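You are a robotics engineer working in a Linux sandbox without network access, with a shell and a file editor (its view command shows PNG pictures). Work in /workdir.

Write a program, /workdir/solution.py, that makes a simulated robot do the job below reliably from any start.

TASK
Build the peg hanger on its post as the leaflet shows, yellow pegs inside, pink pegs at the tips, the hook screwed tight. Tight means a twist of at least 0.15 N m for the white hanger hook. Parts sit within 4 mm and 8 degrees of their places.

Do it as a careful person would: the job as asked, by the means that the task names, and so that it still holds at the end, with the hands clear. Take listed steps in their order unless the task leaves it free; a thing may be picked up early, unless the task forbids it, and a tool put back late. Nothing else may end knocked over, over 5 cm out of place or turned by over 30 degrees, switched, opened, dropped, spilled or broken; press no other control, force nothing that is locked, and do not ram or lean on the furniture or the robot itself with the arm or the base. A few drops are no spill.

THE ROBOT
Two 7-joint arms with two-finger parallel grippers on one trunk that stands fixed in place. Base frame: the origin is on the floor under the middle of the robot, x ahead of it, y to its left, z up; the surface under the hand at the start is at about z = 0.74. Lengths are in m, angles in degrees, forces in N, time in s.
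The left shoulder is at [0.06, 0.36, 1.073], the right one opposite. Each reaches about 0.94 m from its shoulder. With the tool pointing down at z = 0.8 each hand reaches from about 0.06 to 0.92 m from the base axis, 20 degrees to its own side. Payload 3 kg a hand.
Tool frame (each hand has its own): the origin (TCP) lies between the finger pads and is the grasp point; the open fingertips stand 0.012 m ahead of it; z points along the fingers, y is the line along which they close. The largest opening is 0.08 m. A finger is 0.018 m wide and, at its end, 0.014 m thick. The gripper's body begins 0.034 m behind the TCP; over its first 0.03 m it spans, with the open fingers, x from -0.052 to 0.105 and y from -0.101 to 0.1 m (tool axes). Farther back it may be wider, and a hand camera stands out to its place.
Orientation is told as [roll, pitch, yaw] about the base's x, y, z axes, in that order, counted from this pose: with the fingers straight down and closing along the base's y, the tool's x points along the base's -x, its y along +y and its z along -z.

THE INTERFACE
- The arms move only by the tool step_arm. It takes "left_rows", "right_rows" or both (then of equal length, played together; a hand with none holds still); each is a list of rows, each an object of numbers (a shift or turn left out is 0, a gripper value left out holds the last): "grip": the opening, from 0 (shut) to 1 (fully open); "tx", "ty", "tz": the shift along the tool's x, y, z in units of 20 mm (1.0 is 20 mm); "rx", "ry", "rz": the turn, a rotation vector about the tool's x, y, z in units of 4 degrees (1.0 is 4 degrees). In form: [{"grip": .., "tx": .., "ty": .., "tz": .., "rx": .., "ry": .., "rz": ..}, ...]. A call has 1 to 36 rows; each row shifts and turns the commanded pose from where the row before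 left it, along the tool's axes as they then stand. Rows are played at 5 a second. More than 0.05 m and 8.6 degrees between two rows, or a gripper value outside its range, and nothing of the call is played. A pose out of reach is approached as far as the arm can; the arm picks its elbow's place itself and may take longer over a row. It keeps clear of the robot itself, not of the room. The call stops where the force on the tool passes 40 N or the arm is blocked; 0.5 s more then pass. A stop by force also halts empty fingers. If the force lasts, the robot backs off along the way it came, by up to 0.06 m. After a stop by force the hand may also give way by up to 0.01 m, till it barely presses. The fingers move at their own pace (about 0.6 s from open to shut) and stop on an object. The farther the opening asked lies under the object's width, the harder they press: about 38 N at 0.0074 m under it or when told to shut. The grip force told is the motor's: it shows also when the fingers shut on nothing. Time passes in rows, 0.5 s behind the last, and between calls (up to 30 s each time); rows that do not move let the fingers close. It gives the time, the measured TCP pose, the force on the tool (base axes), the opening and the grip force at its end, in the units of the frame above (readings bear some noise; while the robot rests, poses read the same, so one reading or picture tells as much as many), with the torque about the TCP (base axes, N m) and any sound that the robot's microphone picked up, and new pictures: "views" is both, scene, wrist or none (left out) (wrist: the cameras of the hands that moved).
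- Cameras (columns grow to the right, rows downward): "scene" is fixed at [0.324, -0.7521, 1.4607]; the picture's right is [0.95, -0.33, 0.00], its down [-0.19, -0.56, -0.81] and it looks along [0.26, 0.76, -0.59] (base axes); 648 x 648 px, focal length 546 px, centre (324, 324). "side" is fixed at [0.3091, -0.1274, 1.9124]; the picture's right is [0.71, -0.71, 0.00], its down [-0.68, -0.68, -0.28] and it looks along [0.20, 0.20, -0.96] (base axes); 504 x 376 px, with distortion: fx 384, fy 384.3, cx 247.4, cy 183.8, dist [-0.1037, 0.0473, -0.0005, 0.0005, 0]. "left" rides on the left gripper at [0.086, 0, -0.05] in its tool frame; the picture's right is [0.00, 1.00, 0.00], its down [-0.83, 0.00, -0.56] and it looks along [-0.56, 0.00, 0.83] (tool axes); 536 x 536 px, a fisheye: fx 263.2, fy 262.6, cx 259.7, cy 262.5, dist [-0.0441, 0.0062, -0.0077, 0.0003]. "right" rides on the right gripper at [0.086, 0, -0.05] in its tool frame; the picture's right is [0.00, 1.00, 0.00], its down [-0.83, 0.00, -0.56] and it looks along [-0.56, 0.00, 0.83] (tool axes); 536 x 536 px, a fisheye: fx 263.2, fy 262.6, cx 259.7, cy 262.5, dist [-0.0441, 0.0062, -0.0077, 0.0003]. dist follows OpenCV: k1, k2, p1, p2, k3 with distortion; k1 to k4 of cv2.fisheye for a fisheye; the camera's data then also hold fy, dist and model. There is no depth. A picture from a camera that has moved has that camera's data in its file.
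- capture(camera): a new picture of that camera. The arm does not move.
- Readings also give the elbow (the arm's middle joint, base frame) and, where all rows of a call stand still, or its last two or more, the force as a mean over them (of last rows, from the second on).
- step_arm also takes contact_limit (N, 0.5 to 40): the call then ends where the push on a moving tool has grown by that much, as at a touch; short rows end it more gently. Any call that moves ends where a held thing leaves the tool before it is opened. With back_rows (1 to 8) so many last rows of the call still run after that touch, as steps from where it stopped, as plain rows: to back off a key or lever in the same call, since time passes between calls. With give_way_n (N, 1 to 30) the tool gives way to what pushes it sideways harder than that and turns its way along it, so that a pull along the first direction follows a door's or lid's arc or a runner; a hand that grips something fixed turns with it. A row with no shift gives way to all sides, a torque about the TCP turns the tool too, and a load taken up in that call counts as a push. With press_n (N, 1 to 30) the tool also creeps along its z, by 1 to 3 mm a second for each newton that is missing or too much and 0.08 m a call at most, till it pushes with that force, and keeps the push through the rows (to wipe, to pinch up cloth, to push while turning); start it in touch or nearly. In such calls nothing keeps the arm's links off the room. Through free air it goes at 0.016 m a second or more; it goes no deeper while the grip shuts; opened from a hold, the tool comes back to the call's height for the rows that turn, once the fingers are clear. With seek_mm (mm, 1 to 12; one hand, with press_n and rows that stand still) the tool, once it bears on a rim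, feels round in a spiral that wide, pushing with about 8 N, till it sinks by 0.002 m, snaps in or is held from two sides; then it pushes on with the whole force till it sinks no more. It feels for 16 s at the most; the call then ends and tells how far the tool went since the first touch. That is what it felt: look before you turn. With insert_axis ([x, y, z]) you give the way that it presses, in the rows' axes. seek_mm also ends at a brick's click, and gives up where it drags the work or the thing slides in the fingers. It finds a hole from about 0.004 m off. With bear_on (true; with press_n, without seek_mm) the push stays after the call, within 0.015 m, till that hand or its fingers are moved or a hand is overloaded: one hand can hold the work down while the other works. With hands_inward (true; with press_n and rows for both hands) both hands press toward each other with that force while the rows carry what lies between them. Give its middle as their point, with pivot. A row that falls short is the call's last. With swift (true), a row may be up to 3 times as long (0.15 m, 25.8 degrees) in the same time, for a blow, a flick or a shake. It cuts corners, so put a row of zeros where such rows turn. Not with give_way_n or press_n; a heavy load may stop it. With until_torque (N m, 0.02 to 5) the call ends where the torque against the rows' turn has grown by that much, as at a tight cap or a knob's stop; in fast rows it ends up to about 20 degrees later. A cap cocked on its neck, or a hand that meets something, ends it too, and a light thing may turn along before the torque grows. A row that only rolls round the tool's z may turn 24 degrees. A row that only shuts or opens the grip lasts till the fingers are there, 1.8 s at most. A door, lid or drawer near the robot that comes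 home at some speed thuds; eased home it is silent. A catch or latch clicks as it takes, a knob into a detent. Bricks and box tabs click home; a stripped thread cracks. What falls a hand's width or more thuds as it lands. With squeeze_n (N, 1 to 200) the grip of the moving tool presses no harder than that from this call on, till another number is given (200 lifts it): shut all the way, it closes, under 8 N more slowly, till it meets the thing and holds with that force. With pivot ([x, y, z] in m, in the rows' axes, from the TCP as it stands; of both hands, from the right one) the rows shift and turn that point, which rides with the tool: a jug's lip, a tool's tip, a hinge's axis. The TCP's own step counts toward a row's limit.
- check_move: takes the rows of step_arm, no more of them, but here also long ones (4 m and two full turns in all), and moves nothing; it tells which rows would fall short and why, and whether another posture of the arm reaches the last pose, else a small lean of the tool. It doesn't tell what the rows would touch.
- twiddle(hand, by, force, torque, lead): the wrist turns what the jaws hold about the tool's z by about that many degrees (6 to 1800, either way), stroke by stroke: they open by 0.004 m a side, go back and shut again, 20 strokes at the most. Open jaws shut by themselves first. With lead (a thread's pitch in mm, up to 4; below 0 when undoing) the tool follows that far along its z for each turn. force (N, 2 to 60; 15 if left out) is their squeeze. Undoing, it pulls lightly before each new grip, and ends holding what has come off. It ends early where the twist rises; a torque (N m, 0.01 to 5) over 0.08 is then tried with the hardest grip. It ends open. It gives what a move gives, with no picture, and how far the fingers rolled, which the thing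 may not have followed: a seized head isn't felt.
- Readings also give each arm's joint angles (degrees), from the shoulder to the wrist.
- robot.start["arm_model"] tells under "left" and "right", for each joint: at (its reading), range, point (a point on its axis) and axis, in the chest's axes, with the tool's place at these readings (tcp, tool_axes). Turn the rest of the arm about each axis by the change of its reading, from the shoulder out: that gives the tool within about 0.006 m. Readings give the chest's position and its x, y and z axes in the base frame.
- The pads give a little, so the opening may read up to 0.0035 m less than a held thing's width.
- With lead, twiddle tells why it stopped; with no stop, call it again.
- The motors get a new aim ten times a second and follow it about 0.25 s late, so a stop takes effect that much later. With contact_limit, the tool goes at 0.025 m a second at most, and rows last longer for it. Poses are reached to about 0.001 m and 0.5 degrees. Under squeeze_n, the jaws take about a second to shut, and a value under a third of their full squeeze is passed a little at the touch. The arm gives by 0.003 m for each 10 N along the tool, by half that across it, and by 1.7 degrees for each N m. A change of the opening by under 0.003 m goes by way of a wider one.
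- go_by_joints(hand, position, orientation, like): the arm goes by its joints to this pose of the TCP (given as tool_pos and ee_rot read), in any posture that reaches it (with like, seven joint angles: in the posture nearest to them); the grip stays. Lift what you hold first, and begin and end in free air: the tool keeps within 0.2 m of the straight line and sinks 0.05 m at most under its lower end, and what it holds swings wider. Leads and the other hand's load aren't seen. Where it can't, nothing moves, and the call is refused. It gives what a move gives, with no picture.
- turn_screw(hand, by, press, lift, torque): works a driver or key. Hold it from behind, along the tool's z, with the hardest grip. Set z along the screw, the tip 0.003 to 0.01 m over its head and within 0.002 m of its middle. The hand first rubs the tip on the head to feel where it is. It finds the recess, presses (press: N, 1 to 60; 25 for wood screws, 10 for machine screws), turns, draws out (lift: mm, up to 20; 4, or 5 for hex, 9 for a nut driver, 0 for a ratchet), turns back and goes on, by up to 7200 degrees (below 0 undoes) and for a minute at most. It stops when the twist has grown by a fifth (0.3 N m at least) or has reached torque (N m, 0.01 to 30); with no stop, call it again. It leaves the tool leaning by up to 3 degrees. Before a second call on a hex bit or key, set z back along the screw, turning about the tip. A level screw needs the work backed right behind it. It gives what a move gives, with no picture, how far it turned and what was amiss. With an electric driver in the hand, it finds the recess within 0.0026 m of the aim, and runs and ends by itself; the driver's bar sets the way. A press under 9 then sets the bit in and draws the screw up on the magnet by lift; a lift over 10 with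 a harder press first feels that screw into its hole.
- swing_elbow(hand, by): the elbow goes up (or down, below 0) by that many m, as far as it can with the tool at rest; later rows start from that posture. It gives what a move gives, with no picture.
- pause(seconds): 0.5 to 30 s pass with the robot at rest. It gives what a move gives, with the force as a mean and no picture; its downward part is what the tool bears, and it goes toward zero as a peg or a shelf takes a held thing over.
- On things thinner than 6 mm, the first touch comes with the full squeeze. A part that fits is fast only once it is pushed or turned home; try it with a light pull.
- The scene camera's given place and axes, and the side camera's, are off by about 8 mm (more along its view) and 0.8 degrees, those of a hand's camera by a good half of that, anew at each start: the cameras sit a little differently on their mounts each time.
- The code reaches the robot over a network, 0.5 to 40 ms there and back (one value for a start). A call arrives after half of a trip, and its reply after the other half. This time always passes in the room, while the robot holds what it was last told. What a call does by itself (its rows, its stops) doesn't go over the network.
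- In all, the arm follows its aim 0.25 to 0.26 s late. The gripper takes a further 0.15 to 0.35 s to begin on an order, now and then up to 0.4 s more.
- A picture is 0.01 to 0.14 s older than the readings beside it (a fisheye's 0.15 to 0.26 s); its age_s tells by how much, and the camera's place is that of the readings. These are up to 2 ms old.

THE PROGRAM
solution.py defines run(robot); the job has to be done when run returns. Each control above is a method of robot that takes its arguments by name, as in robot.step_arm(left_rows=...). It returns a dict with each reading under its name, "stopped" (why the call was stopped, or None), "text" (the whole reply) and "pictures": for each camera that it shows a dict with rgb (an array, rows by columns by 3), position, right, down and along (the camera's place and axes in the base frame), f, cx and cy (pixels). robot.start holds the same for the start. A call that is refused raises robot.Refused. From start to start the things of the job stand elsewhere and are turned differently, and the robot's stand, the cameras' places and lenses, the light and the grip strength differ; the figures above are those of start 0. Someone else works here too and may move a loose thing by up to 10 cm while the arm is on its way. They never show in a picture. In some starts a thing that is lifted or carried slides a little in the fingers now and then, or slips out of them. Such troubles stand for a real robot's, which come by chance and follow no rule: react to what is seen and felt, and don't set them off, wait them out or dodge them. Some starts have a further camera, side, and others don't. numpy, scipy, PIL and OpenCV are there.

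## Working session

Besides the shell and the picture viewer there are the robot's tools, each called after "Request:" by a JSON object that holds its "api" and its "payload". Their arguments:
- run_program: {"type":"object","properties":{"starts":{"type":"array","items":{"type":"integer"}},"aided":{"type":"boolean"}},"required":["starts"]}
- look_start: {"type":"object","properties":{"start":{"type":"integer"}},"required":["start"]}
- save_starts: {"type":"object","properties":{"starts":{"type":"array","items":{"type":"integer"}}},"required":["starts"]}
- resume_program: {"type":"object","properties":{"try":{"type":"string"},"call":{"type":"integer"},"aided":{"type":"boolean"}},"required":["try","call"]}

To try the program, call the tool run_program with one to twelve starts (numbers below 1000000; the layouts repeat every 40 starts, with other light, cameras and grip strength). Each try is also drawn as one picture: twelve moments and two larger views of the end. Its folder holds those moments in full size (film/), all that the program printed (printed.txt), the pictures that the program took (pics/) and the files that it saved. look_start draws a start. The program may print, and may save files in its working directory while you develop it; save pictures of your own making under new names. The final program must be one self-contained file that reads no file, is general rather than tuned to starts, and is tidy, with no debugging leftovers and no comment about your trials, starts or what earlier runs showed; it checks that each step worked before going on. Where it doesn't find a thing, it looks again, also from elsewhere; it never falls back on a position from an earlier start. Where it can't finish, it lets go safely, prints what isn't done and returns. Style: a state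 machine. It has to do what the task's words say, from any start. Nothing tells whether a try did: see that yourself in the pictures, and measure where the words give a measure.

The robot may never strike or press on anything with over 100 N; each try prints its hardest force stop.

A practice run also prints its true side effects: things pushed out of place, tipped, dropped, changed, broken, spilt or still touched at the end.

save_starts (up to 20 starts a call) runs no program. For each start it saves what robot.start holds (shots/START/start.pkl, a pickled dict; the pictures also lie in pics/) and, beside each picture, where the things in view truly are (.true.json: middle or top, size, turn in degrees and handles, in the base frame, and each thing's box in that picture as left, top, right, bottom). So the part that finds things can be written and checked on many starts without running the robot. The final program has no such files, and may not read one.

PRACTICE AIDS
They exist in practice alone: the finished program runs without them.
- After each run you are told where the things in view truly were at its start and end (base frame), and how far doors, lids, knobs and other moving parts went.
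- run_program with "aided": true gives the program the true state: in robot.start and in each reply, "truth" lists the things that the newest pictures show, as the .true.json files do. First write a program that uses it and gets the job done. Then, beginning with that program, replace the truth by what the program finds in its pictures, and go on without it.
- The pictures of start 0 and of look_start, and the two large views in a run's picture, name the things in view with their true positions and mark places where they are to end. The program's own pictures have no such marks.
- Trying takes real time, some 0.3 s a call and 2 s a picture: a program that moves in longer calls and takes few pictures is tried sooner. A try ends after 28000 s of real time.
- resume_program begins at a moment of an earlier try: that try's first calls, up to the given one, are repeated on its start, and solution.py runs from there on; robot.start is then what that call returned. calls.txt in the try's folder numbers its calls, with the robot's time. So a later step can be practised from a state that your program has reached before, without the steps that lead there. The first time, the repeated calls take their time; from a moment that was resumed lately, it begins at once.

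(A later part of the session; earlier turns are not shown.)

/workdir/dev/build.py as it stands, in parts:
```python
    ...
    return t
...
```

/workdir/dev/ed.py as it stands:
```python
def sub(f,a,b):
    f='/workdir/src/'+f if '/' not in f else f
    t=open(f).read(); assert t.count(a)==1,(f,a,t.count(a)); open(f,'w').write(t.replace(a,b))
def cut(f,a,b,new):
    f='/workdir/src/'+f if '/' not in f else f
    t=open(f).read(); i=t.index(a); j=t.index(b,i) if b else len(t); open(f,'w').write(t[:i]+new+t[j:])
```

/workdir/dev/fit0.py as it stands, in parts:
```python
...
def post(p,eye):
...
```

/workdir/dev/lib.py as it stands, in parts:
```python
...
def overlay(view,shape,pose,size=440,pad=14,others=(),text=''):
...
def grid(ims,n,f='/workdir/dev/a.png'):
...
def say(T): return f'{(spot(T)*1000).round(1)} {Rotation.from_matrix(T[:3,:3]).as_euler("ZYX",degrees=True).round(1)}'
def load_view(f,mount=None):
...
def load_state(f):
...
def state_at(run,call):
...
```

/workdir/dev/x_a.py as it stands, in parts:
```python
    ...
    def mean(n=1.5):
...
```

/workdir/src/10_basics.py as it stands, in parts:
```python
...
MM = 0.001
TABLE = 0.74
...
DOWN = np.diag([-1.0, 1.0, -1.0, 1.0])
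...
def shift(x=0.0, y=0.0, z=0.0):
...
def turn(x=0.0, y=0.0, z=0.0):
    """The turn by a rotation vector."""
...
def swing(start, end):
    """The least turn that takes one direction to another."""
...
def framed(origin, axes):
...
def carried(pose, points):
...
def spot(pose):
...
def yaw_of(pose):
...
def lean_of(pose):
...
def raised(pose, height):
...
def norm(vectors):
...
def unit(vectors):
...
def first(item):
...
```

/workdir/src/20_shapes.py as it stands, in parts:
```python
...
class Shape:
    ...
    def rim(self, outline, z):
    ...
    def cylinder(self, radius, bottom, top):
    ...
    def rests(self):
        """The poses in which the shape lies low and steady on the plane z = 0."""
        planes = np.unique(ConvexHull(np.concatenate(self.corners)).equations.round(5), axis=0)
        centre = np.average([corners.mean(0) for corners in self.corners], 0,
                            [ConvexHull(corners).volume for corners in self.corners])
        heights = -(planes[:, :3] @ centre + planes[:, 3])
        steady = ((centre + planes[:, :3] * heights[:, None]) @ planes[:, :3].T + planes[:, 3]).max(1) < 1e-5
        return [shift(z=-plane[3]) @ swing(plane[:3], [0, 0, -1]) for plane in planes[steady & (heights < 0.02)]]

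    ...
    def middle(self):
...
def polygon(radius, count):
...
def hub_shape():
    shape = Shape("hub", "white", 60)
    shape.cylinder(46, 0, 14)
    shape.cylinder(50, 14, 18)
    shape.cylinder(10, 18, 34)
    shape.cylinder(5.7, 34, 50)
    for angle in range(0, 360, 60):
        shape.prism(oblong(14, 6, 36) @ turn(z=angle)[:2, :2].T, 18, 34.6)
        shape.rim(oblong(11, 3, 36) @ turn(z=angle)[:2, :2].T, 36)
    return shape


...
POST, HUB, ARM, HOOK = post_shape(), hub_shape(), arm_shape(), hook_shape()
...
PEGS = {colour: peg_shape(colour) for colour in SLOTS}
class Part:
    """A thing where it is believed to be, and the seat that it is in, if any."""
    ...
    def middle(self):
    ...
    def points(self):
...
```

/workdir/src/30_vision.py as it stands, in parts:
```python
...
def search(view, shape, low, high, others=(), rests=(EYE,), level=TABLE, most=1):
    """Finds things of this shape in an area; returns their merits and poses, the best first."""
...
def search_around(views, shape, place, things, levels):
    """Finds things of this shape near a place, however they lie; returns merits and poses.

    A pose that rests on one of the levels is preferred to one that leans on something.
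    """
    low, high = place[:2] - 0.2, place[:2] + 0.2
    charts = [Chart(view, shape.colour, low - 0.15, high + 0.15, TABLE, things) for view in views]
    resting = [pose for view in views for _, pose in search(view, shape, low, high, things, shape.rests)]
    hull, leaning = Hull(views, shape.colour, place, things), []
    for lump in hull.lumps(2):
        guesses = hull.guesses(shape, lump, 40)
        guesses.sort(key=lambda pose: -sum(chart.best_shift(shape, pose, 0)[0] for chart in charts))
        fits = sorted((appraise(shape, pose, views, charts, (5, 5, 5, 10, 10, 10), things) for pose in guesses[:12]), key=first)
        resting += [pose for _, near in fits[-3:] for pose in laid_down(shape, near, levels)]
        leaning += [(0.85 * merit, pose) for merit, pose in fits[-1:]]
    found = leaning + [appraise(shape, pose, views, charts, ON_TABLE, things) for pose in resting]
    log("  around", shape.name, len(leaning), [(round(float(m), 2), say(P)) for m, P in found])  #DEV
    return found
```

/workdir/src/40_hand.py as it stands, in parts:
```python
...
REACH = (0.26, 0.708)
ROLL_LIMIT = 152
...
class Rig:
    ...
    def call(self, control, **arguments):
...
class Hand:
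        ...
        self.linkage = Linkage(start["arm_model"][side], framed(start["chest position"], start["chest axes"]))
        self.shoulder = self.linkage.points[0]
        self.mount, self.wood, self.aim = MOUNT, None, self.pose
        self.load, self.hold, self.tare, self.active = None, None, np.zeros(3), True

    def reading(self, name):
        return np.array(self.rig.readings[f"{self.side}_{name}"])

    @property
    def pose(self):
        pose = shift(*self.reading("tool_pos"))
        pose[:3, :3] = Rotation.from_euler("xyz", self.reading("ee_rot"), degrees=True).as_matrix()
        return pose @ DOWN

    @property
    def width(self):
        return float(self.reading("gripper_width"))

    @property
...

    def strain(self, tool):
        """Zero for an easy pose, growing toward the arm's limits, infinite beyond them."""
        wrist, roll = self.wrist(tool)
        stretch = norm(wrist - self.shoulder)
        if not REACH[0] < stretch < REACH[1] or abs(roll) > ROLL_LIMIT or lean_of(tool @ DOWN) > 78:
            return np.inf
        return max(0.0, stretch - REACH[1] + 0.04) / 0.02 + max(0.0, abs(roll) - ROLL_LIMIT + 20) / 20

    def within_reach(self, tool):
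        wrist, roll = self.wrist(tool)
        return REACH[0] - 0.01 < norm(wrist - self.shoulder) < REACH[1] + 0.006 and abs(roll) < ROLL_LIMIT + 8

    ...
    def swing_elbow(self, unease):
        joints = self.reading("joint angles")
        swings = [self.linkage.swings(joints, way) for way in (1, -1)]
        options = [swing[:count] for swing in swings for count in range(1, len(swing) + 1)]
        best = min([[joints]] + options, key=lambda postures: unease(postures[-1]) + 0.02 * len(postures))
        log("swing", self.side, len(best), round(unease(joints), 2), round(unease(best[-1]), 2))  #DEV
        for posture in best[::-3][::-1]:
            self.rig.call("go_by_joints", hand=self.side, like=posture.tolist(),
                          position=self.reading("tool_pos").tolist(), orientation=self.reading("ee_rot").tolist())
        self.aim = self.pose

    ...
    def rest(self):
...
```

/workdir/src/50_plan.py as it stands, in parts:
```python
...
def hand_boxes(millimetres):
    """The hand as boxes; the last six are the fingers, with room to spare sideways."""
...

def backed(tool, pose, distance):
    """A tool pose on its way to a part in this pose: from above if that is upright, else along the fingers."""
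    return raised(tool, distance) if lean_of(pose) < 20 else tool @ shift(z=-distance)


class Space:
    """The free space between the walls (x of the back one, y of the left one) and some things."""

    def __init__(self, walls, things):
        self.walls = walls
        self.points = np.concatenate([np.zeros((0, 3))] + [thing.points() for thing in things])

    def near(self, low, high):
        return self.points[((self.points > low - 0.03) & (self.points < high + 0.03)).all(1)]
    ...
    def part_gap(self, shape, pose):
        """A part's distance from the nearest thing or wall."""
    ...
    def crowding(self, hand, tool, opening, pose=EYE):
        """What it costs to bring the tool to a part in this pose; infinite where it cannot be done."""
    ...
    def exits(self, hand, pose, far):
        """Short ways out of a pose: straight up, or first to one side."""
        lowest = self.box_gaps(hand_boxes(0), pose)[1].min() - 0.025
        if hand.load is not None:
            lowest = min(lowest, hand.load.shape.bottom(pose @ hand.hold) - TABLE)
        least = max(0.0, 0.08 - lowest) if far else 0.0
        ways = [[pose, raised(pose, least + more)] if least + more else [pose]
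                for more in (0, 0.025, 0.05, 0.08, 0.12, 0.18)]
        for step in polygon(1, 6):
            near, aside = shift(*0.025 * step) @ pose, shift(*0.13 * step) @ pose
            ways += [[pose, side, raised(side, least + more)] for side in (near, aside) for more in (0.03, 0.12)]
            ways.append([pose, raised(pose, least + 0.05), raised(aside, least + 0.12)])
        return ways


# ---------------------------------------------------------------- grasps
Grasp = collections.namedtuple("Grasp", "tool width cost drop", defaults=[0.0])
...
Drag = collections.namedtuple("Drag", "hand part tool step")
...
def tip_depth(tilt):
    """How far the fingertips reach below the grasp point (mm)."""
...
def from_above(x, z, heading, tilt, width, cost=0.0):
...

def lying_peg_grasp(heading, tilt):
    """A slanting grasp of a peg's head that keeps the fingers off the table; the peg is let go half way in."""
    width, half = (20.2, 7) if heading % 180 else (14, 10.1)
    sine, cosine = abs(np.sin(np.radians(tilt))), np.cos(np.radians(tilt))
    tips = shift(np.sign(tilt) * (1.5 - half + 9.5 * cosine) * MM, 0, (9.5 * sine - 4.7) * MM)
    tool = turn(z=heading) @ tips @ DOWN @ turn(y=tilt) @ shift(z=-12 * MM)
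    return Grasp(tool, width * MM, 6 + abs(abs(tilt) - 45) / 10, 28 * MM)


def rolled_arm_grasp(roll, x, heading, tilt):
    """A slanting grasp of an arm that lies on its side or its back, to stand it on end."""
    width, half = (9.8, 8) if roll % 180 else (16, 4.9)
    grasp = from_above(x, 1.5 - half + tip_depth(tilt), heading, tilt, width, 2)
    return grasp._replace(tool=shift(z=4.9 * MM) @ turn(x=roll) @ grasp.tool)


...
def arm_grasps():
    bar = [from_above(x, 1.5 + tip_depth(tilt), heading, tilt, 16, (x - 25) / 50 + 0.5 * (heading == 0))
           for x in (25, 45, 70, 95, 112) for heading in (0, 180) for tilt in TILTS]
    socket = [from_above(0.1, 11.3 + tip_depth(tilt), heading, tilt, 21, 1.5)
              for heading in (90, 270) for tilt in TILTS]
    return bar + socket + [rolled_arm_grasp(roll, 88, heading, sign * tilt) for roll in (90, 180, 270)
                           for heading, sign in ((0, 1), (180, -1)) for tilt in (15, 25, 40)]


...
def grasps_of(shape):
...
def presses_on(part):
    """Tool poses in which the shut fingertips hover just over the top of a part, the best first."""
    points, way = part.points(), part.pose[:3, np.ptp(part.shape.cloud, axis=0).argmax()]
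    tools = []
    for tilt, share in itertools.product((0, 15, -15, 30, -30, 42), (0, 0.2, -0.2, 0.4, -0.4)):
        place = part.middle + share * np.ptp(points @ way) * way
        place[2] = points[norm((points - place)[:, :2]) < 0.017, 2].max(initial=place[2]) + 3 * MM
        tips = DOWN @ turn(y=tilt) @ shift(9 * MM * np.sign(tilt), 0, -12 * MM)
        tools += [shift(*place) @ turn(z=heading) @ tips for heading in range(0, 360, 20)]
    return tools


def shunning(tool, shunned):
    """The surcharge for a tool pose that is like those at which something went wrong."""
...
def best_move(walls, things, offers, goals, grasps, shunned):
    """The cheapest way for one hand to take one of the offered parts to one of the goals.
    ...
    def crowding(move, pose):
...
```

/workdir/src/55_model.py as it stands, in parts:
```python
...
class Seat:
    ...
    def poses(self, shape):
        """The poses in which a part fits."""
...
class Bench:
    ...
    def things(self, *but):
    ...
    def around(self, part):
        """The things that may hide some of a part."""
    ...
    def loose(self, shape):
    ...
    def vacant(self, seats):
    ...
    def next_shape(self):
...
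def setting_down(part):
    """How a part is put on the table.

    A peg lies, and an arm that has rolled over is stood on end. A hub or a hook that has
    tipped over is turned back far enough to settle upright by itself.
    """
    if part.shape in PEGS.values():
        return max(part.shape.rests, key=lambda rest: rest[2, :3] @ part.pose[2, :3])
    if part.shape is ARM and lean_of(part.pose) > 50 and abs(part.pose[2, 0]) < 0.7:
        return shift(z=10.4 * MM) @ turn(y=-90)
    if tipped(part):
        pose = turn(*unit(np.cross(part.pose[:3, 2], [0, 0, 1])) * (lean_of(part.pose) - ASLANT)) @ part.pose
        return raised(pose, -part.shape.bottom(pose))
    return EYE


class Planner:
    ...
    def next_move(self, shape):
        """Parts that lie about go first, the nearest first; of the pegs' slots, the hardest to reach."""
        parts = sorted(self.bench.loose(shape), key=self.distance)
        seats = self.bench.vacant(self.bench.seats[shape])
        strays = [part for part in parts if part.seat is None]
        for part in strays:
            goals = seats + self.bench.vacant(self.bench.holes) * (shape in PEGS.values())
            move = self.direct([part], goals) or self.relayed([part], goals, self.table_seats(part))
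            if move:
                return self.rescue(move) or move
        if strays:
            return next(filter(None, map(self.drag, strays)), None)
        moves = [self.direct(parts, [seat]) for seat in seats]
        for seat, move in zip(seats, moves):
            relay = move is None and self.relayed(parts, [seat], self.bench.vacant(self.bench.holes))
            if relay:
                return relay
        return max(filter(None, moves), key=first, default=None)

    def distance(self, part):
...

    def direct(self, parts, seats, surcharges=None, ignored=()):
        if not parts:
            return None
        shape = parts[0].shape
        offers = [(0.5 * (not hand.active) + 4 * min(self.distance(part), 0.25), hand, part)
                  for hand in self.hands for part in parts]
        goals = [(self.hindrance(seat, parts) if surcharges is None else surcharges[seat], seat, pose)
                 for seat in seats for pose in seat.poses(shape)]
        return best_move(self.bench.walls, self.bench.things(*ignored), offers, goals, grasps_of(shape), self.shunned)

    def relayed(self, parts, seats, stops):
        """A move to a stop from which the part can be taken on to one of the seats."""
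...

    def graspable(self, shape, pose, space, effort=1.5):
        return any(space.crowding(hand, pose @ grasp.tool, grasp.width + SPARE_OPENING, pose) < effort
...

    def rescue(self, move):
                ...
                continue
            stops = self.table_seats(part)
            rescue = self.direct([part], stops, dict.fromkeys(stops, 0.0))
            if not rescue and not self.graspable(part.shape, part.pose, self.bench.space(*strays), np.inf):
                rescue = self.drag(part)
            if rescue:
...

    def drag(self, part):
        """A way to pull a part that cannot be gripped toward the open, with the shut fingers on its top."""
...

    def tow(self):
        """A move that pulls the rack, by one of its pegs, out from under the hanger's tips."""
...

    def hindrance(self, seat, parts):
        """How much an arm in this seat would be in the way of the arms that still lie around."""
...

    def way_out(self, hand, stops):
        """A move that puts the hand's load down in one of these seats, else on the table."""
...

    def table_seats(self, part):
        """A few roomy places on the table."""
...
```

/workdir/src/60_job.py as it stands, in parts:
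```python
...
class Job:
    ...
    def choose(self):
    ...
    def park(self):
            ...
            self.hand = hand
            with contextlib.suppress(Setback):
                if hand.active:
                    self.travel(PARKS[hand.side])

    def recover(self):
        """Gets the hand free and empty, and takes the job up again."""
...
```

View /workdir/dev/a.png

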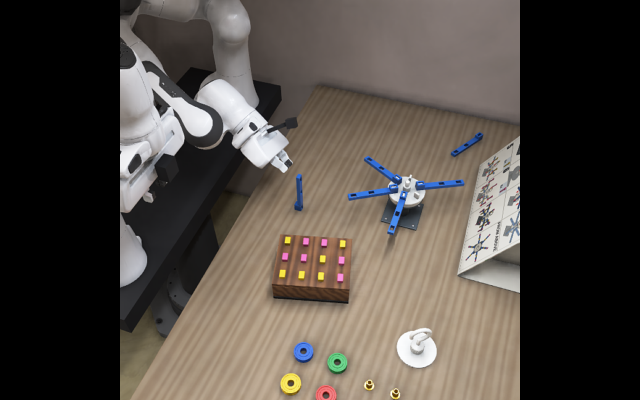

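```bash
cd /workdir && cp -r src /tmp/src_bak_0300 && cat > /tmp/e1.py <<'EOF'
from ed import *
# wrist bend limit
cut('40_hand.py','    def strain(self, tool):','    def within_reach','''    def backbend(self, tool, wrist):
        """By how much the tool points higher than the forearm does with the elbow up."""
        ray = wrist - self.shoulder
        stretch, level = norm(ray), norm(ray[:2])
        slope = np.arctan2(-ray[2], level) + np.arccos((stretch ** 2 + 0.0476) / (0.786 * stretch)) + 0.21
        return np.degrees(np.arcsin(np.sin(slope) * tool[:2, 2] @ ray[:2] / level + np.cos(slope) * tool[2, 2]))

    def strain(self, tool):
        """Zero for an easy pose, growing toward the arm's limits, infinite beyond them."""
        wrist, roll = self.wrist(tool)
        stretch = norm(wrist - self.shoulder)
        if not REACH[0] < stretch < REACH[1] or abs(roll) > ROLL_LIMIT or lean_of(tool @ DOWN) > 78:
            return np.inf
        bend = self.backbend(tool, wrist)
        if bend > 20:
            return np.inf
        return sum(max(0.0, term) for term in ((stretch - REACH[1]) / 0.02 + 2, (abs(roll) - ROLL_LIMIT) / 20 + 1, bend / 10))

''')
sub('40_hand.py','''        for posture in best[::-3][::-1]:
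            self.rig.call("go_by_joints", hand=self.side, like=posture.tolist(),
                          position=self.reading("tool_pos").tolist(), orientation=self.reading("ee_rot").tolist())
''','''        with contextlib.suppress(Setback):
            for posture in best[::-3][::-1]:
                self.rig.call("go_by_joints", hand=self.side, like=posture.tolist(),
                              position=self.reading("tool_pos").tolist(), orientation=self.reading("ee_rot").tolist())
''')
# rests
cut('20_shapes.py','        """The poses in which the shape lies low and steady','    @property\n    def middle(self):\n        return (self.cloud','''        """Distinct poses in which the shape rests steadily on the plane z = 0, the lowest first."""
        planes = ConvexHull(np.concatenate(self.corners)).equations
        centre = np.average([corners.mean(0) for corners in self.corners], 0,
                            [ConvexHull(corners).volume for corners in self.corners])
        heights, rests = -(planes[:, :3] @ centre + planes[:, 3]), []
        for height, plane in sorted(zip(heights, planes), key=first):
            steady = (planes @ [*centre + height * plane[:3], 1]).max() < 1e-5
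            if steady and height < 0.045 and all(rest[2, :3] @ plane[:3] > -0.93 for rest in rests):
                rests.append(shift(z=-plane[3]) @ swing(plane[:3], [0, 0, -1]))
        return rests

''')
# backed
cut('50_plan.py','def backed(','class Space:','''def backed(tool, pose, distance):
    """A tool pose on its way to a part in this pose: from above if both are fairly upright, else along the fingers."""
    return raised(tool, distance) if lean_of(pose) < 20 and lean_of(tool @ DOWN) < 45 else tool @ shift(z=-distance)


''')
sub('50_plan.py','''            ways.append([pose, raised(pose, least + 0.05), raised(aside, least + 0.12)])
        return ways
''','''            ways.append([pose, raised(pose, least + 0.05), raised(aside, least + 0.12)])
        behind = pose @ shift(z=-0.08)
        return ways + [[pose, behind, raised(behind, least + more)] for more in (0, 0.08)]
''')
# grasps
cut('50_plan.py','def lying_peg_grasp','def rolled_arm_grasp','''def slanting(floor, side, heading, tilt, width, cost):
    """A grasp whose fingertips keep off two planes: one at a height, and one to the side that they point to."""
    sine, cosine = abs(np.sin(np.radians(tilt))), np.cos(np.radians(tilt))
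    tips = shift(np.sign(tilt) * (1.5 - side + 9.5 * cosine) * MM, 0, (floor + 9.5 * sine) * MM)
    return Grasp(turn(z=heading) @ tips @ DOWN @ turn(y=tilt) @ shift(z=-12 * MM), width * MM, cost)


def lying_peg_grasp(heading, tilt):
    """A slanting grasp of a peg's head that keeps the fingers off the table; the peg is let go half way in."""
    width, half = (20.2, 7) if heading % 180 else (14, 10.1)
    return slanting(-4.7, half, heading, tilt, width, 6 + abs(abs(tilt) - 45) / 10)._replace(drop=28 * MM)


def shank_grasp(heading, z, tilt):
    """A grasp of a lying peg's shank, good only for taking it to a roomier place on the table."""
    width, half = (13, 4.25) if heading % 180 else (8.5, 6.5)
    grasp = from_above(z, 0.5 - half + tip_depth(tilt), 0, tilt, width, 8)
    return grasp._replace(tool=turn(z=heading) @ turn(y=-90) @ grasp.tool, drop=np.inf)


''')
sub('50_plan.py','''    return bar + socket + [rolled_arm_grasp(roll, 88, heading, sign * tilt) for roll in (90, 180, 270)
                           for heading, sign in ((0, 1), (180, -1)) for tilt in (15, 25, 40)]
''','''    sideways = [slanting(10.8, 8, heading, sign * tilt, 21, 5) for heading in (90, 270) for sign in (1, -1)
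                for tilt in (35, 45, 55)]
    return bar + socket + sideways + [rolled_arm_grasp(roll, 88, heading, sign * tilt) for roll in (90, 180, 270)
                                      for heading, sign in ((0, 1), (180, -1)) for tilt in (15, 25, 40)]
''')
EOF
PYTHONPATH=/workdir/dev python /tmp/e1.py && cd dev && export OMP_NUM_THREADS=1 OPENBLAS_NUM_THREADS=1 && cat > t37.py <<'EOF'
from lib import *
for s in (HUB,ARM,HOOK,PEGS['pink']): print(s.name,[(round(lean_of(r)),round(np.degrees(np.arctan2(r[2,1],r[2,0])))) for r in s.rests])
for h in (0,90):
  for t in (0,40,-40):
    g=shank_grasp(h,-20,t);print(h,t,say(g.tool),g.tool[:3,2].round(2))
g=slanting(10.8,8,90,45,21,5);print(say(g.tool),carried(g.tool,[[.0095,0,.012],[-.0095,0,.012]]).round(4))
j=state_at('/workdir/runs/025_start47',243);m=j.move;h=m.hand
T=m.part.pose@m.grasp.tool;print(h.backbend(T,h.wrist(T)[0]))
T=shift(.6346,.293,1.0989)@DOWN;print(h.backbend(T,h.wrist(T)[0]))
EOF
python t37.py
```

```text
hub [(0, 90), (155, -150), (155, -90), (155, -30), (155, 150), (155, 90), (155, 30), (180, 90)]
arm [(0, 90), (90, 90), (90, -90), (175, 180)]
hook [(0, 90), (115, -84), (115, 84), (110, -39), (110, 39), (110, -141), (110, 141), (106, 6), (106, -174)]
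pink peg [(87, 90), (87, -90), (85, 180), (85, 0), (180, 90), (0, 90)]
0 0 [ -6.   0. -20.] [ 0. 90.  0.] [ 1.  0. -0.]
0 40 [ -9.3   0.  -20. ] [180.  50. 180.] [ 0.77  0.   -0.64]
0 -40 [ -9.3   0.  -20. ] [ 0. 50.  0.] [0.77 0.   0.64]
90 0 [ -0.   -8.3 -20. ] [90. 90.  0.] [ 0.  1. -0.]
90 40 [ -0.  -11.5 -20. ] [-90.  50. 180.] [ 0.    0.77 -0.64]
90 -40 [ -0.  -11.5 -20. ] [90. 50.  0.] [0.   0.77 0.64]
[ 0.   8.7 26. ] [ -90.  -45. -180.] [[-0.     -0.0065  0.0242]
 [ 0.      0.0069  0.0108]]
26.700285283148464
-67.18385791644619<sys>:0: UserWarning: Gimbal lock detected. Setting third angle to zero since it is not possible to uniquely determine all angles.
```

```bash
cd /workdir && cat > /tmp/e2.py <<'EOF'
from ed import *
cut('50_plan.py','def shank_grasp','def rolled_arm_grasp','')
sub('50_plan.py','(0, 15, -15, 30, -30, 42), (0, 0.2, -0.2, 0.4, -0.4)','(0, 15, -15, 30, -30, 42, 50, 58), (0, 0.2, -0.2, 0.4, -0.4)')
sub('50_plan.py','for heading in range(0, 360, 20)]','for heading in range(0, 360, 15)]')
cut('55_model.py','        for part in strays:\n            goals = seats','        moves = [self.direct(parts, [seat]) for seat in seats]','''        goals, outlets = seats + self.bench.vacant(self.bench.holes) * (shape in PEGS.values()), {}
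        for part in strays:
            move = self.direct([part], self.priced(goals, [part]))
            if move is None:
                outlets[part] = self.priced(goals, [part]) | self.onward([part], goals, self.table_seats(part))
                move = self.direct([part], outlets[part])
            if move:
                return self.rescue(move) or move
        if strays:
            return next(filter(None, (self.drag(part, outlets[part]) for part in strays)), None)
''')
sub('55_model.py','''        moves = [self.direct(parts, [seat]) for seat in seats]
        for seat, move in zip(seats, moves):
            relay = move is None and self.relayed(parts, [seat], self.bench.vacant(self.bench.holes))
''','''        moves = [self.direct(parts, self.priced([seat], parts)) for seat in seats]
        for seat, move in zip(seats, moves):
            relay = move is None and self.direct(parts, self.onward(parts, [seat], self.bench.vacant(self.bench.holes)))
''')
cut('55_model.py','    def direct(self, parts','    def graspable','''    def direct(self, parts, prices, ignored=()):
        """The cheapest move of one of the parts to one of the seats for which there is a price."""
        if not (parts and prices):
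            return None
        shape = parts[0].shape
        offers = [(0.5 * (not hand.active) + 4 * min(self.distance(part), 0.25), hand, part)
                  for hand in self.hands for part in parts]
        goals = [(price, seat, pose) for seat, price in prices.items() for pose in seat.poses(shape)]
        return best_move(self.bench.walls, self.bench.things(*ignored), offers, goals, grasps_of(shape), self.shunned)

    def priced(self, seats, parts):
        """The seats, each with how much an arm in it would be in the way of the arms that still lie around."""
        others = [other for other in self.bench.loose(ARM) if other not in parts and parts[0].shape is ARM]
        return {seat: sum(4 * max(0.0, 1 - norm((other.middle - carried(seat.pose, ARM.middle))[:2]) / 0.2)
                          for other in others) for seat in seats}

    def onward(self, parts, seats, stops):
        """The stops from which such a part can be taken on to one of the seats, each with what that costs."""
        prices, ignored = self.priced(seats, parts), parts if len(parts) == 1 else ()
        moves = {stop: self.direct([Part(parts[0].shape, stop.pose)], prices, ignored) for stop in stops}
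        return {stop: move.cost for stop, move in moves.items() if move}

''')
sub('55_model.py','''            stops = self.table_seats(part)
            rescue = self.direct([part], stops, dict.fromkeys(stops, 0.0))
''','''            stops = dict.fromkeys(self.table_seats(part), 0.0)
            rescue = self.direct([part], stops)
''')
sub('55_model.py','rescue = self.drag(part)','rescue = self.drag(part, stops)')
cut('55_model.py','    def drag(self, part):','    def tow(self)','''    def drag(self, part, outlets):
        """A way to pull a part along the table with the shut fingers on its top.

        It is the shortest one after which the part can be taken to an outlet, else one toward the open.
        """
        space = self.bench.space(part)
        opening = np.array([spot(seat.pose)[:2] for seat in self.table_seats(part)] or [[0.45, 0.1]])
        least = min(3 * MM, space.part_gap(part.shape, part.pose) - MM)
        presses = [(hand, tool) for tool in presses_on(part) for hand in self.hands
                   if hand.strain(tool) < np.inf and not shunning(tool, self.shunned)
                   and space.crowding(hand, tool, 0.0) < np.inf]

        def ways(step):
            sweep = [shift(*step * share) for share in np.linspace(1, 0, int(norm(step) / 0.012) + 2)]
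            if all(space.part_gap(part.shape, moved @ part.pose) >= least for moved in sweep):
                for hand, tool in presses:
                    if all(space.crowding(hand, moved @ tool, 0.0) < np.inf for moved in sweep):
                        yield Drag(hand, part, tool, step)

        def frees(step):
            moved = Part(part.shape, shift(*0.8 * step) @ part.pose)
            return self.graspable(part.shape, moved.pose, space, 3) and self.direct([moved], outlets, [part])

        steps = [way * length for way in polygon(1, 16) for length in (0.04, 0.07, 0.1)]
        steps = [step for step in steps if (part.middle[:2] + step > (0.39, -0.3)).all()]
        steps.sort(key=lambda step: norm(opening - part.middle[:2] - step).min())
        drags = [drag for step in steps for drag in itertools.islice(ways(step), 1)]
        freeing = (drag for drag in sorted(drags, key=lambda drag: round(norm(drag.step), 3)) if frees(drag.step))
        return next(itertools.chain(freeing, drags), None)

''')
cut('55_model.py','    def hindrance','    def way_out','')
sub('55_model.py','return max(part.shape.rests, key=lambda rest: rest[2, :3] @ part.pose[2, :3])','return max(part.shape.rests[:4], key=lambda rest: rest[2, :3] @ part.pose[2, :3])')
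sub('30_vision.py','''    resting = [pose for view in views for _, pose in search(view, shape, low, high, things, shape.rests)]
''','''    rests = [rest for rest in shape.rests
             if (np.degrees(np.arctan2(rest[2, 1], rest[2, 0])) + 1) % 360 < shape.period or abs(rest[2, 2]) > 0.99]
    resting = [pose for view in views for _, pose in search(view, shape, low, high, things, rests)]
''')
EOF
PYTHONPATH=/workdir/dev python /tmp/e2.py && cd dev && export OMP_NUM_THREADS=1 OPENBLAS_NUM_THREADS=1 && for r in 40 56 57 41; do ls ../runs/025_start$r/state_*choose.pkl | tail -1; done; cat > t38.py <<'EOF'
from lib import *
def show(m):
    if m is None: return 'NONE'
    if isinstance(m,Drag): return f'drag {m.hand.side} tilt {lean_of(m.tool@DOWN):.0f} at {say(m.tool)} step {(m.step*1e3).round()}'
    return f'move {m.hand.side} cost {m.cost:.1f} grasp lean {lean_of(m.grasp.tool@DOWN):.0f} w{m.grasp.width*1e3:.0f} tool lean {lean_of(m.part.pose@m.grasp.tool@DOWN):.0f} -> '+('table' if m.seat.parent is None else m.seat.parent.shape.name)+say(m.goal)
if __name__=='__main__':
  for a in sys.argv[1:]:
    r,c=a.split(':');j=load_state(max(f for f in glob.glob(f'/workdir/runs/{r}/state_*choose.pkl') if int(f.split('state_')[1][:4])<=int(c)))
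    b=j.bench;j.planner.shunned=[];sh=b.next_shape();t=time.time()
    print(a,sh.name,'post',say(b.post.pose),'rack',say(b.rack.pose),[say(p.pose) for p in b.loose(sh) if p.seat is None][:2])
    print('   ',show(j.planner.next_move(sh)),f'{time.time()-t:.0f}s',flush=True)
EOF
python t38.py 025_start40:9999 025_start56:9999 025_start57:9999 025_start41:376 025_start41:430 025_start47:220 2>&1 | grep -v Gimbal
```

```text
../runs/025_start40/state_0391_choose.pkl
../runs/025_start56/state_0521_choose.pkl
../runs/025_start57/state_0709_choose.pkl
../runs/025_start41/state_0544_choose.pkl
025_start40:9999 yellow peg post [660.1 149.8 740. ] [0. 0. 0.] rack [584.6 -97.9 739.6] [3.7 0.  0. ] ['[724.1  22.3 747. ] [ 1.8  0.  87.3]']
    NONE 8s
025_start56:9999 yellow peg post [659.8 149.9 740. ] [-0.  0. -0.] rack [ 601.2 -180.5  739.8] [163.9   0.    0. ] ['[681.4  30.1 798.3] [ 3.  -0.7  0.6]']
    drag right tilt 58 at [684.6  26.  825.1] [120. -58. 180.] step [ -0. -40.] 8s
025_start57:9999 pink peg post [660.1 149.7 740. ] [ 0.  0. -0.] rack [ 581.3 -142.7  739.2] [6.9 0.  0. ] ['[609.9 -41.5 747. ] [-76.1   0.   87.3]']
    NONE 8s
025_start41:376 arm post [709.9 149.6 740. ] [0. 0. 0.] rack [559.1 -88.5 740. ] [165.6   0.    0. ] ['[692.1 211.1 748. ] [92.2  0.  90. ]']
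    drag left tilt 42 at [698.5 321.3 773.9] [-120.  -42. -180.] step [-71.  71.] 4s
025_start41:430 arm post [709.9 149.6 740. ] [0. 0. 0.] rack [559.1 -88.5 740. ] [165.6   0.    0. ] ['[630.9 287.5 748. ] [97.8 -0.  90. ]']
    drag left tilt 0 at [633.2 344.2 771. ] [180.   0. 180.] step [-37.  15.] 8s
025_start47:220 arm post [710.1  49.8 740. ] [ 0.  0. -0.] rack [ 544.7 -224.2  740. ] [14.4  0.   0. ] ['[866.3 434.  740. ] [-121.3    0.     0. ]', '[654.4 129.9 748. ] [21.3 -0.  90. ]']
    drag left tilt 0 at [759.4 160.1 771. ] [105.   0. 180.] step [-49.  49.] 6s
```

```bash
cd /workdir/dev && export OMP_NUM_THREADS=1 OPENBLAS_NUM_THREADS=1 && cat > top.py <<'EOF'
from lib import *
def top(b,tools=(),mark=None,text='',k=.8):
    im=np.full((int(850*k),int(700*k),3),255,np.uint8);uv=lambda P:np.int32(np.c_[(P[:,0]-.3)*1e3*k,(.5-P[:,1])*1e3*k])
    col={'blue':(255,120,0),'yellow':(0,200,220),'pink':(200,100,255),'white':(170,170,170),'grey':(90,90,90),None:(40,80,130)}
    for t in sorted(b.things(),key=lambda t:t.points()[:,2].max()):
        for c in t.shape.corners: cv2.fillConvexPoly(im,cv2.convexHull(uv(carried(t.pose,c))),col[t.shape.colour])
    if mark is not None:
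        for c in mark.shape.corners: cv2.polylines(im,[cv2.convexHull(uv(carried(mark.pose,c)))],True,(0,0,255))
    for T in tools:
        for lo,hi in hand_boxes(0): cv2.polylines(im,[cv2.convexHull(uv(carried(T,np.array(list(itertools.product(*zip(lo,hi)))))))],True,(0,150,0))
    cv2.rectangle(im,(-5,int((.5-b.walls[1])*1e3*k)),(int((b.walls[0]-.3)*1e3*k),9999),(0,0,0));cv2.putText(im,text,(5,20),0,.6,(0,0,0),2);return im
if __name__=='__main__':
    ims=[]
    for a in sys.argv[1:]:
        r,c=a.split(':');j=load_state(max(f for f in glob.glob(f'/workdir/runs/{r}/state_*choose.pkl') if int(f.split('state_')[1][:4])<=int(c)))
        b=j.bench;p=[p for p in b.loose(b.next_shape()) if p.seat is None][-1];sp=b.space(p)
        P=[(h,T) for T in presses_on(p) for h in j.hands if h.strain(T)<np.inf and sp.crowding(h,T,0.)<np.inf];print(a,len(P),[(h.side[0],round(lean_of(T@DOWN))) for h,T in P][:10])
        ims.append(top(b,[T for h,T in P[:1]],p,a))
    grid(ims,len(ims))
EOF
python top.py 025_start40:9999 025_start56:9999 025_start57:9999 2>&1 | grep -v Gimbal
```

```text
025_start40:9999 0 []
025_start56:9999 3 [('r', 58), ('r', 58), ('r', 58)]
025_start57:9999 0 []
```

View /workdir/dev/a.png

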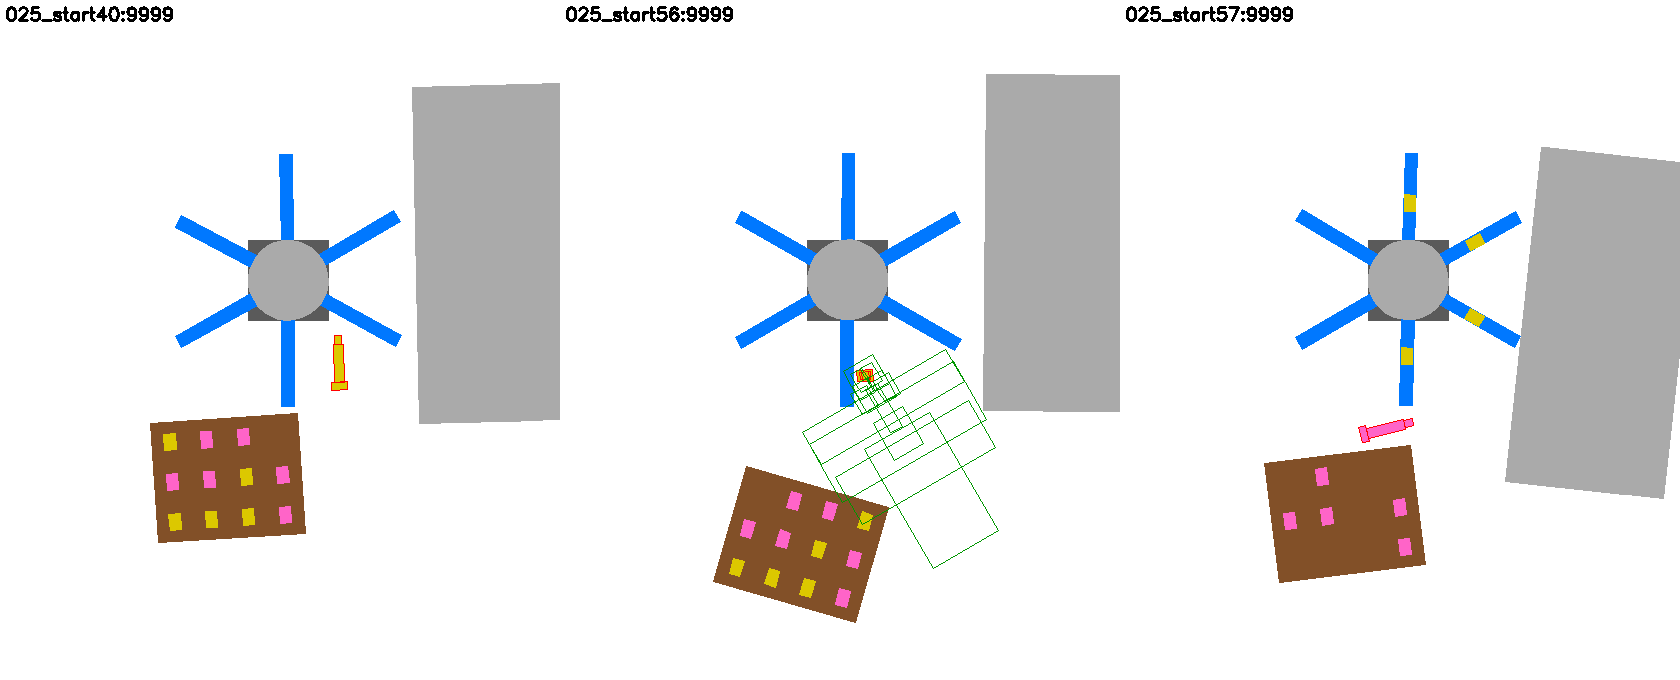

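```bash
cd /workdir && cat > /tmp/e3.py <<'EOF'
from ed import *
sub('20_shapes.py','''    shape.cylinder(5.7, 34, 50)
''','''    shape.cylinder(5.7, 34, 50)
    shape.rim(polygon(9.75, 6)[:, ::-1], 0)
''')
EOF
PYTHONPATH=/workdir/dev python /tmp/e3.py && cd dev && export OMP_NUM_THREADS=1 OPENBLAS_NUM_THREADS=1 && cat > t39.py <<'EOF'
from lib import *
ims=[]
for run,vs,c,mid in (('025_start49',(16,17,18),57,(.687,.005)),('025_start46',(28,29,30),99,(.764,.07))):
    b=state_at('/workdir/runs/'+run,c+1).bench;V=[load_view(f'/workdir/runs/{run}/view_{n:03d}.pkl') for n in vs];t=time.time()
    F=search_around(V,HUB,np.array(mid),b.things(),(TABLE,TABLE+.063));F.sort(key=lambda f:-f[0])
    print(f'{time.time()-t:.0f}s');[print('  ',round(m,2),say(P),round(lean_of(P)),round(yaw_of(swing([0,0,1],[1,0,0])*0+framed([0,0,0],[unit(P[:3,2]*[1,1,0]),np.cross([0,0,1],unit(P[:3,2]*[1,1,0])),[0,0,1]])))) for m,P in F[:6]]
    m,P=F[0]
    for v in V: ims.append(overlay(v,HUB,P,440,20,[b.post],f'{m:.2f}'))
grid(ims,3)
EOF
python t39.py 2>&1 | grep -v Gimbal
```

```text
8s
   0.52 [679.6  11.7 787.7] [ -5.2 -21.5 166.9] 155 -38
   0.52 [679.8  11.9 787.7] [ -8.1 -21.5 166.9] 155 -41
   0.52 [680.   12.1 787.7] [ 45.8  -0.  155. ] 155 -44
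   0.52 [679.8  11.9 787.7] [ -8.2 -21.5 166.9] 155 -41
   0.51 [679.7  11.8 787.7] [ -6.7 -21.5 166.9] 155 -39
   0.51 [679.8  12.  787.7] [ 48.2  -0.  155. ] 155 -42
7s
   0.65 [753.9  66.8 787.7] [ 44.  -21.5 166.9] 155 11
   0.32 [761.6  68.  790. ] [-150.6    0.   179.8] 180 119
   0.31 [761.5  68.1 790. ] [ -0.8   0.  179.8] 180 -91
   0.09 [720.9  -4.2 817.1] [ -47.1  -25.5 -173.3] 154 -32
   0.07 [656.2  16.9 811. ] [ -41.5   80.7 -135.2] 97 93
```

View /workdir/dev/a.png

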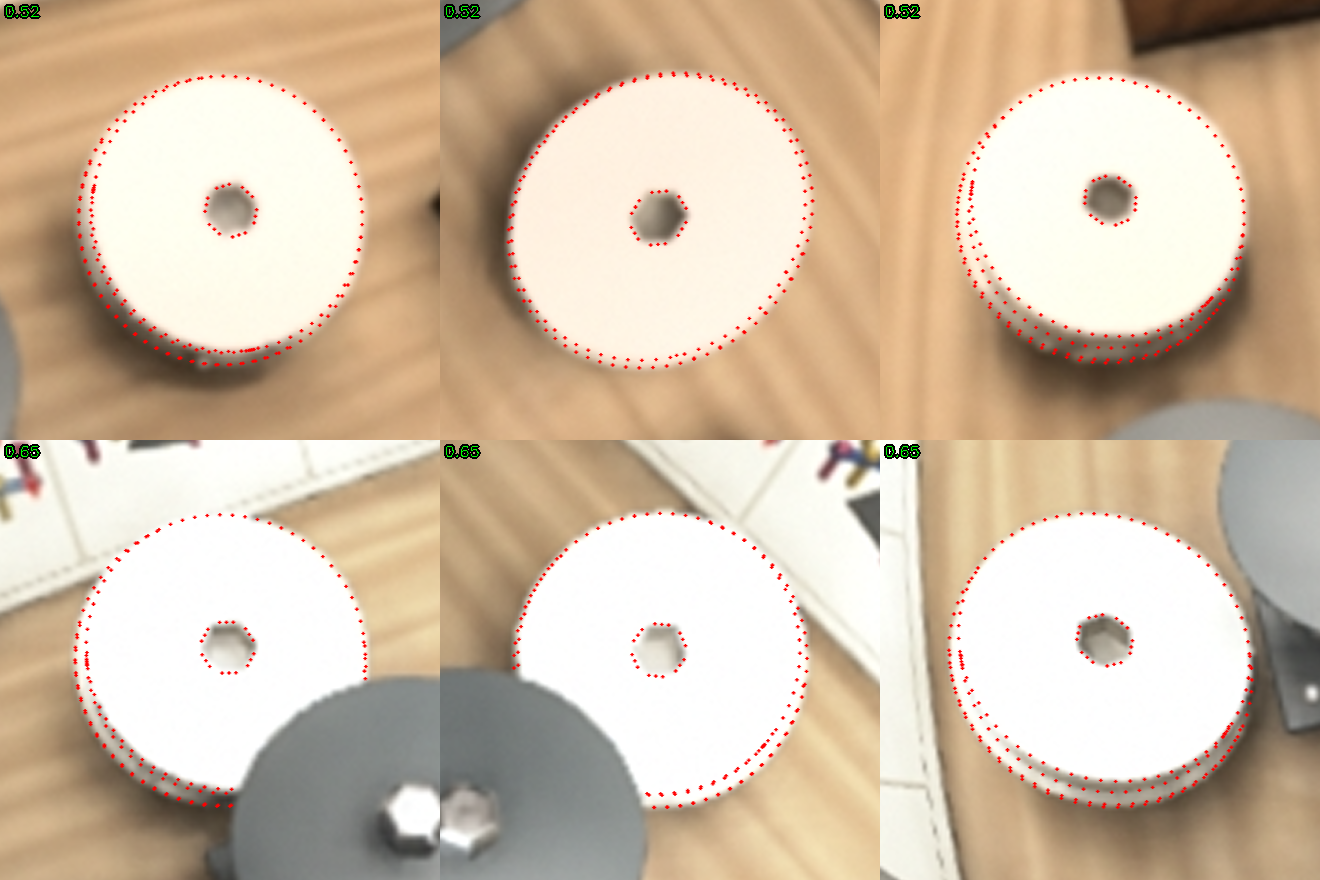

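```bash
cd /workdir && cat > dev/t40.py <<'EOF'
import re,glob
for f in sorted(glob.glob('/workdir/runs/0[12][0-9]_*/log.txt')):
    name=None;pend=None;t0=0
    for l in open(f):
        t=re.match(r'\[\s*([\d.]+)',l);t=float(t.group(1)) if t else 0
        m=re.search(r'\] move \w+ (\w+)',l)
        if m: name=m.group(1)
        if '  grip ' in l: t0=t
        m=re.search(r' hold \[(.*?)\] ([\d.]+)',l)
        if m:
            v=[float(x) for x in m.group(1).split()]
            if len(v)==6 and (abs(v[0])>3.6 or abs(v[2])>3.6 or abs(v[4])>3 or float(m.group(2))<.55): pend=(f.split('/')[3],name,v,m.group(2))
        m=re.search(r'inserted to (\S+)',l)
        if m and pend: print(*pend,'>',m.group(1));pend=None
        if 'slipped' in l and 'SETBACK' in l and '025' not in f: print('   SLIP',f.split('/')[3],name,round(t-t0,1))
EOF
python dev/t40.py
```

```text
018_start1 yellow [-3.5, 0.2, 4.7, 0.3, 2.0, -0.0] 0.86 > -0.9
018_start1 pink [0.9, 0.2, 4.6, 0.9, 6.9, 0.4] 0.63 > 33.0
021_start0 yellow [-0.1, 0.4, -1.0, -0.2, 0.4, 0.5] 0.54 > 1.6
021_start12 yellow [-1.6, 0.2, 0.7, -0.4, -3.6, 0.2] 0.65 > 56.1
021_start12 yellow [0.2, 0.0, -0.9, 0.1, 3.3, -0.2] 0.61 > 1.4
021_start2 yellow [-0.1, 0.1, 3.8, -0.1, -0.4, 0.1] 0.64 > 1.9
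   SLIP 021_start2 yellow 6.2
   SLIP 022_start10 hub 3.0
   SLIP 022_start10 arm 4.6
022_start10 arm [-2.6, 0.3, 1.3, -0.1, 0.3, 0.4] 0.51 > -0.7
   SLIP 022_start13 hub 3.6
022_start16 yellow [-2.7, 0.1, 0.2, -0.4, 2.2, 0.3] 0.52 > 13.4
022_start3 arm [1.1, 0.2, 1.4, 0.1, -9.2, 0.3] 0.69 > 0.4
   SLIP 022_start3 hook 3.4
022_start4 arm [0.7, -0.0, 0.4, 0.3, -3.2, 0.3] 0.7 > 0.3
   SLIP 022_start5 arm 3.9
022_start5 arm [0.1, 0.1, 1.1, -0.0, -4.4, -0.0] 0.73 > -0.3
   SLIP 022_start5 arm 2.2
022_start5 hook [0.2, 0.2, 12.0, 0.5, 0.0, 0.8] 0.73 > -0.1
   SLIP 022_start6 arm 5.4
024_start11 hub [-0.3, 0.1, 0.9, -0.3, 5.0, 1.0] 0.75 > 1.0
   SLIP 024_start11 arm 4.9
024_start11 arm [-0.8, 0.2, 0.1, 0.3, 3.3, -0.2] 0.82 > 0.2
024_start11 arm [-0.8, 0.2, -0.2, 0.3, 3.9, -0.2] 0.77 > 0.7
024_start13 arm [0.6, -0.0, -0.2, 0.0, -3.5, -0.1] 0.79 > 0.0
   SLIP 024_start13 hook 3.2
024_start13 yellow [0.0, -0.4, -0.2, -0.2, -3.1, -0.6] 0.86 > 1.5
024_start13 yellow [-0.1, 0.5, 0.1, -0.1, -3.7, -1.0] 0.74 > 56.8
024_start8 arm [0.6, 0.1, -0.1, -0.1, -3.7, 0.1] 0.84 > 0.0
025_start41 arm [0.2, -0.0, 0.1, 0.1, -3.5, 0.2] 0.71 > 0.5
025_start52 yellow [-4.6, 0.0, 4.5, -0.1, -6.9, 0.2] 0.52 > 50.1
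025_start52 yellow [-2.1, 0.0, 4.5, -0.1, -10.9, 0.1] 0.41 > 43.8
025_start56 arm [0.4, 0.1, -0.2, 0.2, 0.6, 0.1] 0.45 > 6.5
025_start56 arm [-0.3, -0.0, -0.3, 0.3, 0.2, -0.1] 0.45 > 8.8
025_start56 arm [-0.1, -0.1, -0.2, -0.0, 0.7, -0.0] 0.42 > 2.7
025_start56 arm [-0.2, -0.0, -0.6, 0.2, -2.0, -0.3] 0.49 > 6.3
025_start56 arm [-0.1, -0.3, 1.8, 0.3, -0.3, 0.1] 0.48 > 6.0
025_start56 arm [0.1, -0.1, -0.0, -0.1, -0.0, 0.1] 0.46 > 0.4
025_start56 yellow [-1.2, -0.5, 3.6, 2.2, -7.2, 0.9] 0.7 > 56.0
025_start56 yellow [3.1, -0.0, -3.1, 1.4, 5.4, -0.0] 0.68 > 2.2
```

```bash
cd /workdir && n=$(grep -n -m1 "hold.* 0.45" runs/025_start56/log.txt | cut -d: -f1); sed -n "$((n-14)),$((n+62))p" runs/025_start56/log.txt | grep -v "STATE\|swing\|STOPPED" | cut -c1-200 | head -50
```

```text
[ 352.7 c250 v38]   read seat arm 0.0
[ 352.7 c250 v38]   around arm 1 [(0.29, '[717.9 255.9 770.1] [ 69.2  11.2 179.3]'), (0.7, '[727.5 282.3 760.9] [ 68.9   5.2 180. ]'), (0.71, '[727.2 281.9 740. ] [68.8  0.   0. ]'), (0.7, '[727.5 282
[ 352.7 c250 v38]   found arm [727.2 281.9 740. ] [68.8  0.   0. ] 0.71
[ 352.7 c250 v38] move left arm [727.2 281.9 740. ] [68.8  0.   0. ] -> [691.6 132.7 835.9] [-28.7   0.    0. ] cost 3.2 grasp [45.   0.  13.5] [180.   0. 180.]
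[ 364.3 c253 v39]   refit arm [727.7 281.8 740.2] [68.9  0.   0. ] moved [0.5 0.1] match 0.66
[ 372.6 c260 v39]   grip 0.0157 [ 0.1 -0.1  0.2]
[ 379.9 c264 v40]   hold [ 0.4  0.1 -0.2  0.2  0.6  0.1] 0.45
[ 382.1 c265 v40]     slide 26.0 [ 0.6  0.  26.5] [ 0.4 -0.2 -0.2] False
[ 387.8 c270 v40]     slide 13.0 [-0.3  0.3 18. ] [ 1.3 -0.8  0.6] True
[ 387.8 c270 v40]   lowered to 18.0
[ 392.4 c271 v40]   inserted to 6.5
[ 395.5 c274 v41]   hold [-0.3 -0.  -0.3  0.3  0.2 -0.1] 0.45
[ 397.5 c275 v41]     slide 26.0 [ 0.7  0.5 26.4] [ 0.1 -0.3 -0.9] False
[ 402.5 c281 v41]     slide 13.0 [ 0.1 -0.6 18.4] [ 0.1 -0.2  1.6] True
[ 402.5 c281 v41]   lowered to 18.4
[ 407.4 c282 v41]   inserted to 8.8
[ 410.3 c285 v42]   hold [-0.1 -0.1 -0.2 -0.   0.7 -0. ] 0.42
[ 412.6 c286 v42]     slide 26.0 [-0.5 -0.5 25.5] [ 0.5 -0.3 -0.4] False
[ 417.7 c290 v42]     slide 13.0 [ 0.7 -0.  13.7] [-1.5  1.2  0.8] False
[ 420.1 c292 v42]     slide 3 [0.2 0.2 7. ] [-0.6  0.2 -1.8] True
[ 420.1 c292 v42]   lowered to 7.0
[ 437.2 c293 v42]   inserted to 2.7
[ 440.6 c296 v43]   hold [-0.2 -0.  -0.6  0.2 -2.  -0.3] 0.49
[ 442.5 c297 v43]     slide 26.0 [ 0.8 -0.  26.7] [ 0.4 -0.   0.4] False
[ 447.5 c302 v43]     slide 13.0 [ 0.4  0.1 17.4] [ 0.9 -0.7  0.6] True
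[ 447.5 c302 v43]   lowered to 17.4
[ 451.9 c303 v43]   inserted to 6.3
[ 455.1 c306 v44]   hold [-0.1 -0.3  1.8  0.3 -0.3  0.1] 0.48
[ 458.0 c307 v44]     slide 26.0 [-0.2  0.7 26.9] [ 0.6 -0.2 -0.1] False
[ 461.4 c310 v44]     slide 13.0 [ 1.  -0.  13.7] [-0.5 -1.   2.8] False
[ 463.4 c312 v44]     slide 3 [-0.8 -0.  11.7] [-2.7  1.5  2.1] True
[ 463.4 c312 v44]   lowered to 11.7
[ 466.9 c313 v44]   inserted to 6.0
[ 470.0 c316 v45]   hold [ 0.1 -0.1 -0.  -0.1 -0.   0.1] 0.46
[ 471.9 c317 v45]     slide 26.0 [ 0.4 -0.4 25.6] [-0.   0.1  1. ] False
[ 477.2 c322 v45]     slide 13.0 [-0.  -0.3 18.3] [-0.2 -0.2  0.8] True
[ 477.2 c322 v45]   lowered to 18.3
[ 484.4 c323 v45]   inserted to 0.4
[ 487.9 c327 v46]   refit hub [659.5 150.1 817.6] [30.8  0.2 -0.1] moved [0.5 0.4] match 0.69
[ 487.9 c327 v46]   refit arm [692.4 132.  836.2] [-28.6  -2.4  -0.3] moved [0.5 2.7] match 0.64
[ 487.9 c327 v46]   seated [1.5 0.1 0.6] [ 0.5 -2.4 -0.1]
[ 487.9 c327 v46] move right hook [ 855.3 -268.4  740. ] [112.3   0.    0. ] -> [659.6 150.2 864.8] [-149.2    0.     0. ] cost 4.0 grasp [ 3.7  0.  90.9] [180. -10. 180.]
[ 498.1 c331 v47]   refit hook [ 853.9 -268.   739.9] [114.8   0.    0. ] moved [1.5 2.5] match 0.69
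[ 502.7 c335 v47]   grip 0.0082 [ 0.2 -0.1  0.1]
[ 503.8 c336 v47] DROP hook [715.9  22.7 872.9] [-178.6   -2.7   -0.6] r 140
```

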